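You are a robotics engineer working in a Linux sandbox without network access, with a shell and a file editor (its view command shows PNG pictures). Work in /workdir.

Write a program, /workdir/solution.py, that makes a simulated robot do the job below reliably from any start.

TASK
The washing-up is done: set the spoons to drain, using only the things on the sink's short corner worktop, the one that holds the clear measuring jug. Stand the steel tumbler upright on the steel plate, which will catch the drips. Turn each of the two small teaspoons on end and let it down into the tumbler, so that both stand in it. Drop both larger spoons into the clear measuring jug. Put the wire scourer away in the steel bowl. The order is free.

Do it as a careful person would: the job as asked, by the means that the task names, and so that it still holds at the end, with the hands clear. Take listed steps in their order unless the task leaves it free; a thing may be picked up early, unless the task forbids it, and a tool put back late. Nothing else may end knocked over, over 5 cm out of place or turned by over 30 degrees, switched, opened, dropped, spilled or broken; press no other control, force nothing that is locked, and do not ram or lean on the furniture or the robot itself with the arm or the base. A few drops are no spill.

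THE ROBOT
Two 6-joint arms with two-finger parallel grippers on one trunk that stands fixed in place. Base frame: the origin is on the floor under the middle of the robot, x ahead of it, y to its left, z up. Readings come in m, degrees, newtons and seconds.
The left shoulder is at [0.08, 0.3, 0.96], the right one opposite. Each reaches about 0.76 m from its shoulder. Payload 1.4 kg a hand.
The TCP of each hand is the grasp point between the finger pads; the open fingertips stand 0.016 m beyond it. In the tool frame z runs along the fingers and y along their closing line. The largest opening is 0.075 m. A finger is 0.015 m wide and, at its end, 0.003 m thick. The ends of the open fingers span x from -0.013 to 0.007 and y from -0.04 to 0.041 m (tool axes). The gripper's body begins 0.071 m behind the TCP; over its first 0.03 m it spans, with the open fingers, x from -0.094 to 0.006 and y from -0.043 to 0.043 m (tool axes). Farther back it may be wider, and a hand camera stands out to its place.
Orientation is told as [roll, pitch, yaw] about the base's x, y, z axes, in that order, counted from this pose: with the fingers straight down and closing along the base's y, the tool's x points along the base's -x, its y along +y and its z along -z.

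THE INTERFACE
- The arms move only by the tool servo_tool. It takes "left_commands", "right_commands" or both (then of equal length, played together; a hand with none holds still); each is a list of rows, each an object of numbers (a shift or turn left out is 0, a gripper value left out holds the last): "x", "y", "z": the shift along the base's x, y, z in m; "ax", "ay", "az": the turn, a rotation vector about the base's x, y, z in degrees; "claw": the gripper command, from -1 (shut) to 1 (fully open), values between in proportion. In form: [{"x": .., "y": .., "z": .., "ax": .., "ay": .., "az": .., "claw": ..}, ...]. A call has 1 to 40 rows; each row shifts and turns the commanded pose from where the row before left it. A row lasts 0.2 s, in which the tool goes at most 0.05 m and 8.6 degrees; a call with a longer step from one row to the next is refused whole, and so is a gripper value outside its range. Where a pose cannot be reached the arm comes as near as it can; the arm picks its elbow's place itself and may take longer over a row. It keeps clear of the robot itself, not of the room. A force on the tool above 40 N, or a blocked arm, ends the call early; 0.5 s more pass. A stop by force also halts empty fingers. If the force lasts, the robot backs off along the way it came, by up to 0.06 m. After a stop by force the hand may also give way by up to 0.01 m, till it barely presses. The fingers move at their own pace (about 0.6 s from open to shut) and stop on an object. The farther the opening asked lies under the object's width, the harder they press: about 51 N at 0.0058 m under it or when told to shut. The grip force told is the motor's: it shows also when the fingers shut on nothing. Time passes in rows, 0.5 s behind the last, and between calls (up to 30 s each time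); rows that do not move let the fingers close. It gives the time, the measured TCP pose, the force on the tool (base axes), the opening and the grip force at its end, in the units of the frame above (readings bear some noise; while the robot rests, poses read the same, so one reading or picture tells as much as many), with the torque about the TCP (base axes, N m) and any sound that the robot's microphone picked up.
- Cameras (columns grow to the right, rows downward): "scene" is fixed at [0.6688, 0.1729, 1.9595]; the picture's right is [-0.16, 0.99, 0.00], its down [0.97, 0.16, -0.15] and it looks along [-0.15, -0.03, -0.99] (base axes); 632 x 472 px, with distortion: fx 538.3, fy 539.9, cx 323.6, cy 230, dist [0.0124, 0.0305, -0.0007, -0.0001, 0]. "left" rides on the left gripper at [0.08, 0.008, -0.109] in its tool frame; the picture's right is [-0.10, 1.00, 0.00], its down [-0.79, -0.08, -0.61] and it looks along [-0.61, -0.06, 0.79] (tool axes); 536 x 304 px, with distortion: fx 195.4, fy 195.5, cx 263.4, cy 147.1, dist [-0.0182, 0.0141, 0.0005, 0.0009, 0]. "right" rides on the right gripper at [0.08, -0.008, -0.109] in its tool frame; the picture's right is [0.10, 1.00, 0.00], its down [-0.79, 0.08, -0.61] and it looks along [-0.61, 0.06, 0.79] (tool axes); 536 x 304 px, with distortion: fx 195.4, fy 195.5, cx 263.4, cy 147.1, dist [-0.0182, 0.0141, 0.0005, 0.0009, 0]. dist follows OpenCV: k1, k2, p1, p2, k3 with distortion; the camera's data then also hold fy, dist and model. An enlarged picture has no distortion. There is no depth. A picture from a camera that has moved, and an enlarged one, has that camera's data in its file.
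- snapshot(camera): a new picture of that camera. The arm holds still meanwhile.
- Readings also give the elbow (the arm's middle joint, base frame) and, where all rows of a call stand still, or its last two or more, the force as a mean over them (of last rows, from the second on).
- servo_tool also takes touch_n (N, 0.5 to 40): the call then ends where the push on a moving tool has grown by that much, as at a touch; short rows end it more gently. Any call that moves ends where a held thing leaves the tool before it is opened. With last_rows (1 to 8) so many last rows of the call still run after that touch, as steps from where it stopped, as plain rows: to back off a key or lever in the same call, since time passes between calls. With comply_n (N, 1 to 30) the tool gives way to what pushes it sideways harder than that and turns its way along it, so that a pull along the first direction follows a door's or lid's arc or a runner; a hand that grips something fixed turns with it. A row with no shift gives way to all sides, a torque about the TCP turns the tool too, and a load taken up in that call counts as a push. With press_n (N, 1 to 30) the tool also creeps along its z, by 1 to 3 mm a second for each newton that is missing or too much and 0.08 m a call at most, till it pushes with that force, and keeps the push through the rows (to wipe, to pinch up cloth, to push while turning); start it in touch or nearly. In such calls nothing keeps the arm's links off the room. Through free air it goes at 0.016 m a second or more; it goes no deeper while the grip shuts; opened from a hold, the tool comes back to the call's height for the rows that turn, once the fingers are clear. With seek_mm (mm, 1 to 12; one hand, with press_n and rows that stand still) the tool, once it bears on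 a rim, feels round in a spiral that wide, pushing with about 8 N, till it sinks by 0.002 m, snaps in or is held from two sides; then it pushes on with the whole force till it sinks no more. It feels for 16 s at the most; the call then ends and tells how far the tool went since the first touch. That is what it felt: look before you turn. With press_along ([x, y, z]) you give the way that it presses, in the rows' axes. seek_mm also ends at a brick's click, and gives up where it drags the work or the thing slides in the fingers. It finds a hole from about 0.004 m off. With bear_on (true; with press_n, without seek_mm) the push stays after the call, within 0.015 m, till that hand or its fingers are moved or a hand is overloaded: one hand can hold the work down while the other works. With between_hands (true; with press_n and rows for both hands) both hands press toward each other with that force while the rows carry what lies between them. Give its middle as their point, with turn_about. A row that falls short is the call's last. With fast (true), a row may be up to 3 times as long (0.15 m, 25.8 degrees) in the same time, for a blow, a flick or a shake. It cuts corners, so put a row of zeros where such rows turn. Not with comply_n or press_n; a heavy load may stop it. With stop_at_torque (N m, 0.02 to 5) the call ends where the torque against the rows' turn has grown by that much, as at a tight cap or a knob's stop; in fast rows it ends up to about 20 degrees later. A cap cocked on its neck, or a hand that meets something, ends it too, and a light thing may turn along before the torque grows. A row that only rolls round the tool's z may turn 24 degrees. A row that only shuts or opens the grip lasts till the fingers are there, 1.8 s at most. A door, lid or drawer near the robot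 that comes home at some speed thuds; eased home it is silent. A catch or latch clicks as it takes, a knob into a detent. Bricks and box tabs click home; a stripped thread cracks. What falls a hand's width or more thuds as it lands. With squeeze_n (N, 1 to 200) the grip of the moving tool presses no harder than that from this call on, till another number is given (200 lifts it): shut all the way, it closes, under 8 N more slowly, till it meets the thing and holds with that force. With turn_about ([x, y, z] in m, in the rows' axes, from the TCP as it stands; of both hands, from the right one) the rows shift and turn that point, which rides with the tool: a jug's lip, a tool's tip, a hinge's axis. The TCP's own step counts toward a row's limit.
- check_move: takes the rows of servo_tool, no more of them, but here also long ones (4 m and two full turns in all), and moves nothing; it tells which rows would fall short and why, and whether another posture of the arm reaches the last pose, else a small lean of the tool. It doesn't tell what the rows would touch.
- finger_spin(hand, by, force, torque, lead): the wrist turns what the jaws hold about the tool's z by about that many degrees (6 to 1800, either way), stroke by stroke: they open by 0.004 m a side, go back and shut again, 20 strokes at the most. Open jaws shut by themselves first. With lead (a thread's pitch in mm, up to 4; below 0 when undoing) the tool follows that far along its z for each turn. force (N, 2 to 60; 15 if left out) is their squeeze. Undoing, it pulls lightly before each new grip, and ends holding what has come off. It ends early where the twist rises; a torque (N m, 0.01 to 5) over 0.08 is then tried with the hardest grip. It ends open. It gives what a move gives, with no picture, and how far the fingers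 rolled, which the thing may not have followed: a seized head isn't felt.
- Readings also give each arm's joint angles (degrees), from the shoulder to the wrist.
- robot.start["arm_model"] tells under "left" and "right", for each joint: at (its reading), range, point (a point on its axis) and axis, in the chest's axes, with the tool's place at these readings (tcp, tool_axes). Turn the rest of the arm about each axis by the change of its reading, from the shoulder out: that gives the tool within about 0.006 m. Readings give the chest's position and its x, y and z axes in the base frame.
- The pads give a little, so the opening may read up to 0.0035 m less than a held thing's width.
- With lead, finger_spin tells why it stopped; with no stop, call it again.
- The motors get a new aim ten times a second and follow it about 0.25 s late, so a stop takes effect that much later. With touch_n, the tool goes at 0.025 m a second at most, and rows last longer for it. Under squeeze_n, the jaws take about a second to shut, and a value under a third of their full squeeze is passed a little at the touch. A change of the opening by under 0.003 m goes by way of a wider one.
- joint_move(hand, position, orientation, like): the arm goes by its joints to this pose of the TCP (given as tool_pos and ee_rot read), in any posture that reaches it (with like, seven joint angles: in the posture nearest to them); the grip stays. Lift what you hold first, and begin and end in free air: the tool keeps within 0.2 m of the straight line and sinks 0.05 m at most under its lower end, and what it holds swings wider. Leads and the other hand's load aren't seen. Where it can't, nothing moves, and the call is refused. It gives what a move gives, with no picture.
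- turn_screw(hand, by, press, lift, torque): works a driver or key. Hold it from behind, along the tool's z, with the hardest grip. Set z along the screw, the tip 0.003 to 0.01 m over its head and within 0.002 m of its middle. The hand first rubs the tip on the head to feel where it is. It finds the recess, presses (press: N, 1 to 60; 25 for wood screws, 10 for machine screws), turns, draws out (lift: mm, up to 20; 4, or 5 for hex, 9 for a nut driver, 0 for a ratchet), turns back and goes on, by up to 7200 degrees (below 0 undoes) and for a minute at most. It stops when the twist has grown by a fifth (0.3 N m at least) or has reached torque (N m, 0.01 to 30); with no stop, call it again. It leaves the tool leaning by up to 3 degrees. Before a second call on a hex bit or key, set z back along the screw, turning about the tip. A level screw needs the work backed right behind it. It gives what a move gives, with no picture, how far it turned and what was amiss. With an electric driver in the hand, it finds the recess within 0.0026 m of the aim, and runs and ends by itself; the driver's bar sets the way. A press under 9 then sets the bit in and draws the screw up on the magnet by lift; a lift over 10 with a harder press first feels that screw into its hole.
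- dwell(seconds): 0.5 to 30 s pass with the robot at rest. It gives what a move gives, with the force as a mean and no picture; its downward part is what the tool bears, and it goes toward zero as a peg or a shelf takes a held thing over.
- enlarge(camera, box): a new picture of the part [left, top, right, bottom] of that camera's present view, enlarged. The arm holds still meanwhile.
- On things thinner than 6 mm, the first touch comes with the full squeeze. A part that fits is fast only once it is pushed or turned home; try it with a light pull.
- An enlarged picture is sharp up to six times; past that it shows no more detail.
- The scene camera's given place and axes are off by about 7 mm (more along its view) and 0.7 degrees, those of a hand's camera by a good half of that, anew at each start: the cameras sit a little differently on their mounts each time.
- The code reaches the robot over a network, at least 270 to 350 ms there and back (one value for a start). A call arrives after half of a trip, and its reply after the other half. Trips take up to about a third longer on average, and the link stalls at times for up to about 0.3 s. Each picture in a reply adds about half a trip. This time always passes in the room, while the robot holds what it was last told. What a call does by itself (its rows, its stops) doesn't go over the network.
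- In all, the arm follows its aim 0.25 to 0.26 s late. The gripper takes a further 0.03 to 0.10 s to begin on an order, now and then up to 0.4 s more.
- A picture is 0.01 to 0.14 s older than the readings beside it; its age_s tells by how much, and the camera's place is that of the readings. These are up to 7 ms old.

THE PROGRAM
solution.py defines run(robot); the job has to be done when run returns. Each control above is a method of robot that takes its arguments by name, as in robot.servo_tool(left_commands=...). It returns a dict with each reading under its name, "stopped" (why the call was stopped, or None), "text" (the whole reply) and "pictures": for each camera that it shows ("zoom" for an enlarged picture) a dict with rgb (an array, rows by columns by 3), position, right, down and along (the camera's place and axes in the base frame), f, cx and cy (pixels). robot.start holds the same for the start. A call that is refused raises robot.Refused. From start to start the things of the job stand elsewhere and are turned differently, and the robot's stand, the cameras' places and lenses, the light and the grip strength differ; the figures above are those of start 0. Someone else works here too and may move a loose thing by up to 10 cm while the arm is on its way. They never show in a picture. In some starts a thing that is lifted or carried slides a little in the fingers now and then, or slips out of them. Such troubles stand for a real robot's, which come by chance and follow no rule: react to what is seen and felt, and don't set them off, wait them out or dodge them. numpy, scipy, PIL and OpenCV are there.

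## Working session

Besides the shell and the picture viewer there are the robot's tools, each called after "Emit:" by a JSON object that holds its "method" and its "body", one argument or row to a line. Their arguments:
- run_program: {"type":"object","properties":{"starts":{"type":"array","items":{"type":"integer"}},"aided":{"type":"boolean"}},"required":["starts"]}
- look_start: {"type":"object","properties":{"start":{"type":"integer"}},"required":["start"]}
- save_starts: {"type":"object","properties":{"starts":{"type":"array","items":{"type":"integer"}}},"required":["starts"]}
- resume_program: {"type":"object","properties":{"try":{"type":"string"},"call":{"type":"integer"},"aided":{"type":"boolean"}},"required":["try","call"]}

Start 0 reads:
clock: 0.0
left_tool_pos: [0.398, 0.299, 0.8842]
left_ee_rot: [0.4, -0.2, -0.6]
left_ft_force: [-0.4, -0.5, 1.1]
left_ft_torque: [-0.01, -0.02, 0.0]
left_gripper_width: 0.0749
left_gripper_force: 0.1
left_joint angles: [0.4, 26.7, 0.0, 93.4, 59.6, 90.4, -0.2]
left_elbow: [0.1993, 0.2955, 1.1955]
right_tool_pos: [0.3978, -0.2987, 0.884]
right_ee_rot: [0.3, -0.2, 0.4]
right_ft_force: [0.3, 0.7, -0.1]
right_ft_torque: [0.0, 0.02, 0.0]
right_gripper_width: 0.0752
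right_gripper_force: 0.1
right_joint angles: [0.1, 26.8, 0.0, 93.3, 59.7, 89.7, -0.3]
right_elbow: [0.1981, -0.2992, 1.1964]
chest position: [-0.0, -0.0, 0.9599]
chest axes: [[1.0, 0.0, 0.0], [0.0, 1.0, 0.0], [0.0, 0.0, 1.0]]
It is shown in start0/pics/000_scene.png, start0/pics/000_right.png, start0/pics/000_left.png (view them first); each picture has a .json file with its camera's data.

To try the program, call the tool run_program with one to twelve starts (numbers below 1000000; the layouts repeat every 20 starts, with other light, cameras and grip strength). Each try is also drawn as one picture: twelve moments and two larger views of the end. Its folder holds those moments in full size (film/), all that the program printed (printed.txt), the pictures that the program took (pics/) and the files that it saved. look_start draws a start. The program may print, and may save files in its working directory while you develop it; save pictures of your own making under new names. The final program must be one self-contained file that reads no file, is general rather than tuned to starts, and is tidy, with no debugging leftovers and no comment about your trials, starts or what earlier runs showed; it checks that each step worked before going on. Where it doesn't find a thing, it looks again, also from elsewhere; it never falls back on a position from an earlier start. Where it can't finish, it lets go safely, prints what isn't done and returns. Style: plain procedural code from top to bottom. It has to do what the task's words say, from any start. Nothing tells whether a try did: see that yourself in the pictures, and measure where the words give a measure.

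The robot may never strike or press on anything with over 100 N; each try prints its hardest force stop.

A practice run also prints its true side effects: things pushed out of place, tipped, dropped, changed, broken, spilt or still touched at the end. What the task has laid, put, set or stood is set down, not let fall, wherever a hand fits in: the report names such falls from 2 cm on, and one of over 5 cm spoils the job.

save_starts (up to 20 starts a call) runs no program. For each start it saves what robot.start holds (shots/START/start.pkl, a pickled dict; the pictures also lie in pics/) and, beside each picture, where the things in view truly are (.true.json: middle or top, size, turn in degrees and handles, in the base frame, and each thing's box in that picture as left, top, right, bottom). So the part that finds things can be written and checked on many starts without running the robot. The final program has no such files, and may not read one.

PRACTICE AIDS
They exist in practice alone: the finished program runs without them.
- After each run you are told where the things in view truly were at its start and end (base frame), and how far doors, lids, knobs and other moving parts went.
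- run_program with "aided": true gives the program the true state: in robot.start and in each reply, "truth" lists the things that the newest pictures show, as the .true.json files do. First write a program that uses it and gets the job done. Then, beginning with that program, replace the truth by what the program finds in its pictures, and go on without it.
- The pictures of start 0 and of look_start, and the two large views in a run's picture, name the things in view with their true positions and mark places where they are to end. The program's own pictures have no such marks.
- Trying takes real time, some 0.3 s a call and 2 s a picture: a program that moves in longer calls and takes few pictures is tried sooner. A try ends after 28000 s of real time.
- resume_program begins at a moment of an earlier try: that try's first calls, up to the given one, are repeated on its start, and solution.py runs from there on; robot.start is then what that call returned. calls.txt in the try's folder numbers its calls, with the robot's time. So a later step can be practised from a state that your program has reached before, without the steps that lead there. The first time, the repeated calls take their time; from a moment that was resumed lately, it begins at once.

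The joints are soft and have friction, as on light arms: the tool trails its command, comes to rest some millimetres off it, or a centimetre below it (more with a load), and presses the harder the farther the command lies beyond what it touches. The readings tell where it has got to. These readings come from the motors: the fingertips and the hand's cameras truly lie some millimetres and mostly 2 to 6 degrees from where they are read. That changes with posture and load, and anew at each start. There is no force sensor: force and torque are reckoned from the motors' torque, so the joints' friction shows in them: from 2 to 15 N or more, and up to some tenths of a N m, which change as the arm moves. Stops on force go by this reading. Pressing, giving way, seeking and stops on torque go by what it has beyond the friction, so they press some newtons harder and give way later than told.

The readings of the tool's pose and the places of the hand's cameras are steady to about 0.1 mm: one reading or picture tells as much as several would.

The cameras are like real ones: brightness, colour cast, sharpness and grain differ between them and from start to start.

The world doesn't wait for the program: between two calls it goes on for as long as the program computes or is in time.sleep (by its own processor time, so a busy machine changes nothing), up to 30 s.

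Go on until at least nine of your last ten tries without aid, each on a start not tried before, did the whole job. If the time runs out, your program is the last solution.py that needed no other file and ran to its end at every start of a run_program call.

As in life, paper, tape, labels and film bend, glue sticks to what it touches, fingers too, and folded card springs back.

```bash
cd /workdir; ls -laR . | head -50; cat start0/pics/*.json; nproc; free -g; python3 -c "import cv2, numpy, scipy; print(cv2.__version__, numpy.__version__, scipy.__version__)"; pip list 2>/dev/null
```

```text
.:
total 16
drwxr-xr-x  4 agent agent 4096 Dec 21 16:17 .
drwxr-xr-x 22 root  root  4096 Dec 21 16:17 ..
drwxr-xr-x  2 agent agent 4096 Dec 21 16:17 pics
drwxr-xr-x  3 agent agent 4096 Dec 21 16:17 start0

./pics:
total 8
drwxr-xr-x 2 agent agent 4096 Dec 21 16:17 .
drwxr-xr-x 4 agent agent 4096 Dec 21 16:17 ..

./start0:
total 12
drwxr-xr-x 3 agent agent 4096 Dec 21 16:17 .
drwxr-xr-x 4 agent agent 4096 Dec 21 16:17 ..
drwxr-xr-x 2 agent agent 4096 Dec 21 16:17 pics

./start0/pics:
total 852
drwxr-xr-x 2 agent agent   4096 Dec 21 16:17 .
drwxr-xr-x 3 agent agent   4096 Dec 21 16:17 ..
-rw-r--r-- 1 agent agent    276 Jan  1  1970 000_left.json
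-rw-r--r-- 1 agent agent 217914 Jan  1  1970 000_left.png
-rw-r--r-- 1 agent agent    276 Jan  1  1970 000_right.json
-rw-r--r-- 1 agent agent 217276 Jan  1  1970 000_right.png
-rw-r--r-- 1 agent agent    274 Jan  1  1970 000_scene.json
-rw-r--r-- 1 agent agent 406622 Jan  1  1970 000_scene.png
{"position": [0.3174, 0.3072, 0.9936], "right": [0.107, 0.9942, 0.0073], "down": [0.7838, -0.0889, 0.6146], "along": [0.6117, -0.0601, -0.7888], "f": 195.4, "cx": 263.4, "cy": 147.1, "fy": 195.5, "dist": [-0.0182, 0.0141, 0.0005, 0.0009, 0], "model": "radial", "age_s": 0.092}{"position": [0.3181, -0.3083, 0.9931], "right": [-0.1057, 0.9944, 0.0034], "down": [0.785, 0.0813, 0.6141], "along": [0.6103, 0.0675, -0.7892], "f": 195.4, "cx": 263.4, "cy": 147.1, "fy": 195.5, "dist": [-0.0182, 0.0141, 0.0005, 0.0009, 0], "model": "radial", "age_s": 0.095}{"position": [0.6688, 0.1729, 1.9595], "right": [-0.1616, 0.9868, 0.0], "down": [0.975, 0.1597, -0.1546], "along": [-0.1526, -0.025, -0.988], "f": 538.3, "cx": 323.6, "cy": 230.0, "fy": 539.9, "dist": [0.0124, 0.0305, -0.0007, -0.0001, 0], "model": "radial", "age_s": 0.076}2
               total        used        free      shared  buff/cache   available
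Mem:               3           0           3           0           0           3
Swap:              0           0           0
4.12.0 2.3.5 1.16.1
```

View /workdir/start0/pics/000_scene.png

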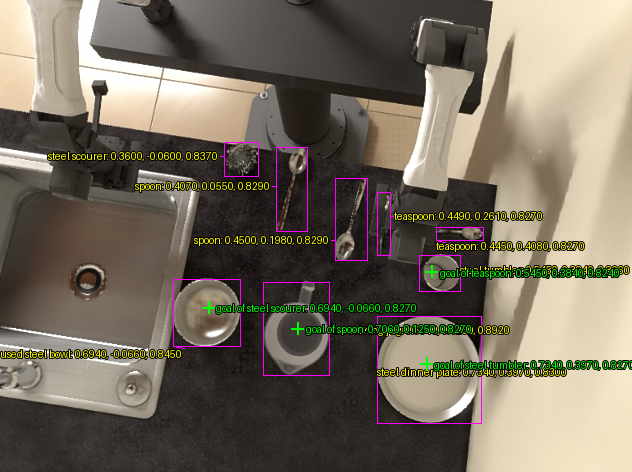

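View /workdir/start0/pics/000_right.png

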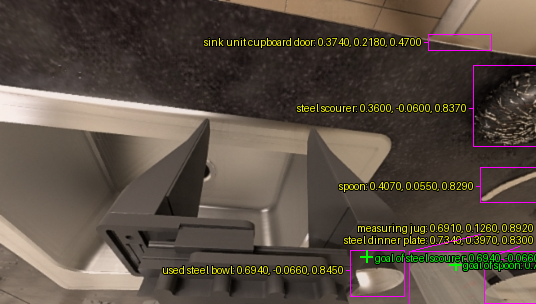

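View /workdir/start0/pics/000_left.png

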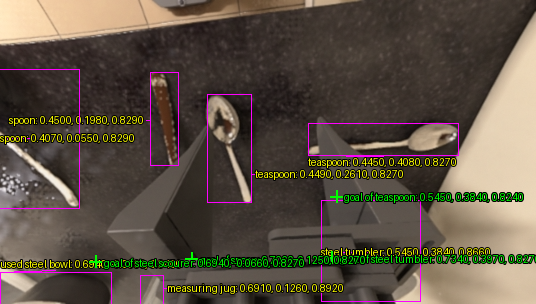

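Emit:
{"method": "save_starts", "body": {
  "starts": [0,1,2,3,4,5,6,7,8,9,10,11,12,13,14,15,16,17,18,19]
}}

```text
shots/0: start.pkl, pics/000_scene.true.json, pics/000_right.true.json, pics/000_left.true.json
shots/1: start.pkl, pics/000_scene.true.json, pics/000_right.true.json, pics/000_left.true.json
shots/2: start.pkl, pics/000_scene.true.json, pics/000_right.true.json, pics/000_left.true.json
shots/3: start.pkl, pics/000_scene.true.json, pics/000_right.true.json, pics/000_left.true.json
shots/4: start.pkl, pics/000_scene.true.json, pics/000_right.true.json, pics/000_left.true.json
shots/5: start.pkl, pics/000_scene.true.json, pics/000_right.true.json, pics/000_left.true.json
shots/6: start.pkl, pics/000_scene.true.json, pics/000_right.true.json, pics/000_left.true.json
shots/7: start.pkl, pics/000_scene.true.json, pics/000_right.true.json, pics/000_left.true.json
shots/8: start.pkl, pics/000_scene.true.json, pics/000_right.true.json, pics/000_left.true.json
shots/9: start.pkl, pics/000_scene.true.json, pics/000_right.true.json, pics/000_left.true.json
shots/10: start.pkl, pics/000_scene.true.json, pics/000_right.true.json, pics/000_left.true.json
shots/11: start.pkl, pics/000_scene.true.json, pics/000_right.true.json, pics/000_left.true.json
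shots/12: start.pkl, pics/000_scene.true.json, pics/000_right.true.json, pics/000_left.true.json
shots/13: start.pkl, pics/000_scene.true.json, pics/000_right.true.json, pics/000_left.true.json
shots/14: start.pkl, pics/000_scene.true.json, pics/000_right.true.json, pics/000_left.true.json
shots/15: start.pkl, pics/000_scene.true.json, pics/000_right.true.json, pics/000_left.true.json
shots/16: start.pkl, pics/000_scene.true.json, pics/000_right.true.json, pics/000_left.true.json
shots/17: start.pkl, pics/000_scene.true.json, pics/000_right.true.json, pics/000_left.true.json
shots/18: start.pkl, pics/000_scene.true.json, pics/000_right.true.json, pics/000_left.true.json
shots/19: start.pkl, pics/000_scene.true.json, pics/000_right.true.json, pics/000_left.true.json
```

```bash
cd /workdir; ls -la shots/0 shots/0/pics; cat shots/0/pics/000_scene.true.json; echo; python3 -c "
import pickle
d=pickle.load(open('shots/0/start.pkl','rb'))
for k,v in d.items():
    if k=='pictures':
        for c,p in v.items(): print(c,{a:(b if a!='rgb' else b.shape) for a,b in p.items()})
    else: print(k,':',v)
"; python3 --version; python3 -c "import torch" ; python3 -c "import sklearn"; python3 -c "import matplotlib"; python3 -c "import mujoco"; which gcc g++ cc clang
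```

```text
shots/0:
total 1848
drwxr-xr-x  3 agent agent    4096 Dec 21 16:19 .
drwxr-xr-x 22 agent agent    4096 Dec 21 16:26 ..
drwxr-xr-x  2 agent agent    4096 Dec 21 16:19 pics
-rw-r--r--  1 agent agent 1877543 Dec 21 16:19 start.pkl

shots/0/pics:
total 828
drwxr-xr-x 2 agent agent   4096 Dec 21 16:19 .
drwxr-xr-x 3 agent agent   4096 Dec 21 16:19 ..
-rw-r--r-- 1 agent agent    276 Jan  1  1970 000_left.json
-rw-r--r-- 1 agent agent 208229 Jan  1  1970 000_left.png
-rw-r--r-- 1 agent agent   1990 Jan  1  1970 000_left.true.json
-rw-r--r-- 1 agent agent    276 Jan  1  1970 000_right.json
-rw-r--r-- 1 agent agent 208427 Jan  1  1970 000_right.png
-rw-r--r-- 1 agent agent   1964 Jan  1  1970 000_right.true.json
-rw-r--r-- 1 agent agent    274 Jan  1  1970 000_scene.json
-rw-r--r-- 1 agent agent 396176 Jan  1  1970 000_scene.png
-rw-r--r-- 1 agent agent   2054 Jan  1  1970 000_scene.true.json
{"time_s": 0.0, "things": [{"name": "steel tumbler", "centre": [0.545, 0.384, 0.866], "size": [0.069, 0.069, 0.092], "yaw": -83.0, "tilt": 0, "foot_top_z": [0.82, 0.912], "box": [419, 255, 460, 291]}, {"name": "steel dinner plate", "centre": [0.734, 0.397, 0.83], "size": [0.208, 0.208, 0.02], "yaw": -172.0, "tilt": 0, "foot_top_z": [0.82, 0.84], "box": [377, 316, 481, 423]}, {"name": "teaspoon", "centre": [0.445, 0.408, 0.827], "size": [0.14, 0.029, 0.014], "yaw": 94.0, "tilt": 0, "foot_top_z": [0.82, 0.834], "handles": [[0.447, 0.389, 0.827]], "box": [436, 227, 483, 240]}, {"name": "tumbler", "top": [0.545, 0.384, 0.824], "size": [0.038, 0.038], "yaw": -83.0}, {"name": "teaspoon", "centre": [0.449, 0.261, 0.827], "size": [0.14, 0.029, 0.014], "yaw": -177.0, "tilt": 0, "foot_top_z": [0.82, 0.834], "handles": [[0.468, 0.262, 0.827]], "box": [377, 192, 390, 255]}, {"name": "spoon",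 "centre": [0.45, 0.198, 0.829], "size": [0.189, 0.039, 0.018], "yaw": -8.0, "tilt": 0, "foot_top_z": [0.82, 0.838], "handles": [[0.424, 0.201, 0.828]], "box": [335, 178, 367, 260]}, {"name": "measuring jug", "centre": [0.691, 0.126, 0.892], "size": [0.173, 0.12, 0.145], "yaw": 176.0, "tilt": 0, "foot_top_z": [0.82, 0.965], "handles": [[0.611, 0.131, 0.9]], "box": [263, 282, 329, 375]}, {"name": "spoon", "centre": [0.407, 0.055, 0.829], "size": [0.189, 0.039, 0.018], "yaw": 173.0, "tilt": 0, "foot_top_z": [0.82, 0.838], "handles": [[0.433, 0.052, 0.828]], "box": [276, 147, 307, 231]}, {"name": "steel scourer", "centre": [0.36, -0.06, 0.837], "size": [0.074, 0.074, 0.035], "yaw": -156.0, "tilt": 0, "foot_top_z": [0.82, 0.855], "box": [224, 142, 258, 176]}, {"name": "used steel bowl", "centre": [0.694, -0.066, 0.845], "size": [0.132, 0.132, 0.051], "yaw": 65.0, "tilt": 0, "foot_top_z": [0.82, 0.871], "box": [173, 279, 240, 346]}, {"name": "sink unit cupboard door", "centre": [0.374, 0.218, 0.47], "handles": [[0.325, -0.004, 0.666]], "moves": "turns", "axis": [0.0, 0.0, -1.0], "pivot": [0.365, 0.478, 0.469], "now": 0.0, "shut_open": [0.0, 94.0]}]}
stopped : None
text : clock: 0.0
left_tool_pos: [0.398, 0.299, 0.8842]
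left_ee_rot: [0.4, -0.2, -0.6]
left_ft_force: [-0.4, -0.5, 1.1]
left_ft_torque: [-0.01, -0.02, 0.0]
left_gripper_width: 0.0749
left_gripper_force: 0.1
left_joint angles: [0.4, 26.7, 0.0, 93.4, 59.6, 90.4, -0.2]
left_elbow: [0.1993, 0.2955, 1.1955]
right_tool_pos: [0.3978, -0.2987, 0.884]
right_ee_rot: [0.3, -0.2, 0.4]
right_ft_force: [0.3, 0.7, -0.1]
right_ft_torque: [0.0, 0.02, 0.0]
right_gripper_width: 0.0752
right_gripper_force: 0.1
right_joint angles: [0.1, 26.8, 0.0, 93.3, 59.7, 89.7, -0.3]
right_elbow: [0.1981, -0.2992, 1.1964]
chest position: [-0.0, -0.0, 0.9599]
chest axes: [[1.0, 0.0, 0.0], [0.0, 1.0, 0.0], [0.0, 0.0, 1.0]]
clock : 0.0
left_tool_pos : [0.398, 0.299, 0.8842]
left_ee_rot : [0.4, -0.2, -0.6]
left_ft_force : [-0.4, -0.5, 1.1]
left_ft_torque : [-0.01, -0.02, 0.0]
left_gripper_width : 0.0749
left_gripper_force : 0.1
left_joint angles : [0.4, 26.7, 0.0, 93.4, 59.6, 90.4, -0.2]
left_elbow : [0.1993, 0.2955, 1.1955]
right_tool_pos : [0.3978, -0.2987, 0.884]
right_ee_rot : [0.3, -0.2, 0.4]
right_ft_force : [0.3, 0.7, -0.1]
right_ft_torque : [0.0, 0.02, 0.0]
right_gripper_width : 0.0752
right_gripper_force : 0.1
right_joint angles : [0.1, 26.8, 0.0, 93.3, 59.7, 89.7, -0.3]
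right_elbow : [0.1981, -0.2992, 1.1964]
chest position : [-0.0, -0.0, 0.9599]
chest axes : [[1.0, 0.0, 0.0], [0.0, 1.0, 0.0], [0.0, 0.0, 1.0]]
scene {'position': array([0.6688, 0.1729, 1.9595]), 'right': array([-0.1616,  0.9868,  0.    ]), 'down': array([ 0.975 ,  0.1597, -0.1546]), 'along': array([-0.1526, -0.025 , -0.988 ]), 'f': 538.3, 'cx': 323.6, 'cy': 230.0, 'fy': 539.9, 'dist': array([ 0.0124,  0.0305, -0.0007, -0.0001,  0.    ]), 'model': 'radial', 'age_s': 0.076, 'rgb': (472, 632, 3)}
right {'position': array([ 0.3181, -0.3083,  0.9931]), 'right': array([-0.1057,  0.9944,  0.0034]), 'down': array([0.785 , 0.0813, 0.6141]), 'along': array([ 0.6103,  0.0675, -0.7892]), 'f': 195.4, 'cx': 263.4, 'cy': 147.1, 'fy': 195.5, 'dist': array([-0.0182,  0.0141,  0.0005,  0.0009,  0.    ]), 'model': 'radial', 'age_s': 0.095, 'rgb': (304, 536, 3)}
left {'position': array([0.3174, 0.3072, 0.9936]), 'right': array([0.107 , 0.9942, 0.0073]), 'down': array([ 0.7838, -0.0889,  0.6146]), 'along': array([ 0.6117, -0.0601, -0.7888]), 'f': 195.4, 'cx': 263.4, 'cy': 147.1, 'fy': 195.5, 'dist': array([-0.0182,  0.0141,  0.0005,  0.0009,  0.    ]), 'model': 'radial', 'age_s': 0.092, 'rgb': (304, 536, 3)}
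arm_model : {'left': {'at': [0.42, 26.72, 0.0, 93.4, 59.63, 90.44, -0.2], 'range': [[-148.0, 173.0], [-88.0, 118.0], [0.0, 0.0], [2.0, 175.0], [-88.0, 88.0], [2.0, 178.0], [-118.0, 118.0]], 'point': [[0.06, 0.3, -0.0409], [0.08, 0.2998, 0.0], [0.08, 0.2998, 0.0], [0.1987, 0.299, 0.2358], [0.4407, 0.2972, 0.1648], [0.4805, 0.2969, 0.091], [0.4412, 0.2975, 0.0555]], 'axis': [[0.0, 0.0, -1.0], [0.0073, 1.0, 0.0], [0.0, 0.0, 0.0], [0.0073, 1.0, 0.0], [0.0073, 1.0, 0.0], [1.0, -0.0073, 0.0044], [-0.0044, -0.0076, 1.0]], 'slides': [False, False, False, False, False, False, False], 'tcp': [0.3978, 0.2989, -0.0757], 'tool_axes': [[-0.9999, 0.0107, -0.0043], [0.0107, 0.9999, 0.0077], [0.0044, 0.0076, -1.0]]}, 'right': {'at': [0.12, 26.83, 0.0, 93.28, 59.73, 89.75, -0.29], 'range': [[-148.0, 173.0], [-88.0, 118.0], [0.0, 0.0], [2.0, 175.0], [-88.0, 88.0], [2.0, 178.0], [-118.0, 118.0]], 'point': [[0.06, -0.3, -0.0409], [0.08, -0.2999, 0.0], [0.08, -0.2999, 0.0], [0.1992, -0.2997, 0.2356], [0.4412, -0.2992, 0.1646], [0.4809, -0.2991, 0.0907], [0.4415, -0.299, 0.0553]], 'axis': [[0.0, 0.0, 1.0], [-0.0021, 1.0, 0.0], [0.0, 0.0, 0.0], [-0.0021, 1.0, 0.0], [-0.0021, 1.0, 0.0], [-1.0, -0.0021, -0.0028], [0.0028, 0.0044, -1.0]], 'slides': [False, False, False, False, False, False, False], 'tcp': [0.3979, -0.2988, -0.0759], 'tool_axes': [[-1.0, -0.0071, -0.0028], [-0.0071, 1.0, 0.0044], [0.0028, 0.0044, -1.0]]}}
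Python 3.13.15Traceback (most recent call last):
  File "<string>", line 1, in <module>
    import torch
ModuleNotFoundError: No module named 'torch'
Traceback (most recent call last):
  File "<string>", line 1, in <module>
    import sklearn
ModuleNotFoundError: No module named 'sklearn'
Traceback (most recent call last):
  File "<string>", line 1, in <module>
    import matplotlib
ModuleNotFoundError: No module named 'matplotlib'
which: no gcc in (/usr/local/sbin:/usr/local/bin:/usr/sbin:/usr/bin:/sbin:/bin)
which: no g++ in (/usr/local/sbin:/usr/local/bin:/usr/sbin:/usr/bin:/sbin:/bin)
which: no cc in (/usr/local/sbin:/usr/local/bin:/usr/sbin:/usr/bin:/sbin:/bin)
which: no clang in (/usr/local/sbin:/usr/local/bin:/usr/sbin:/usr/bin:/sbin:/bin)
```

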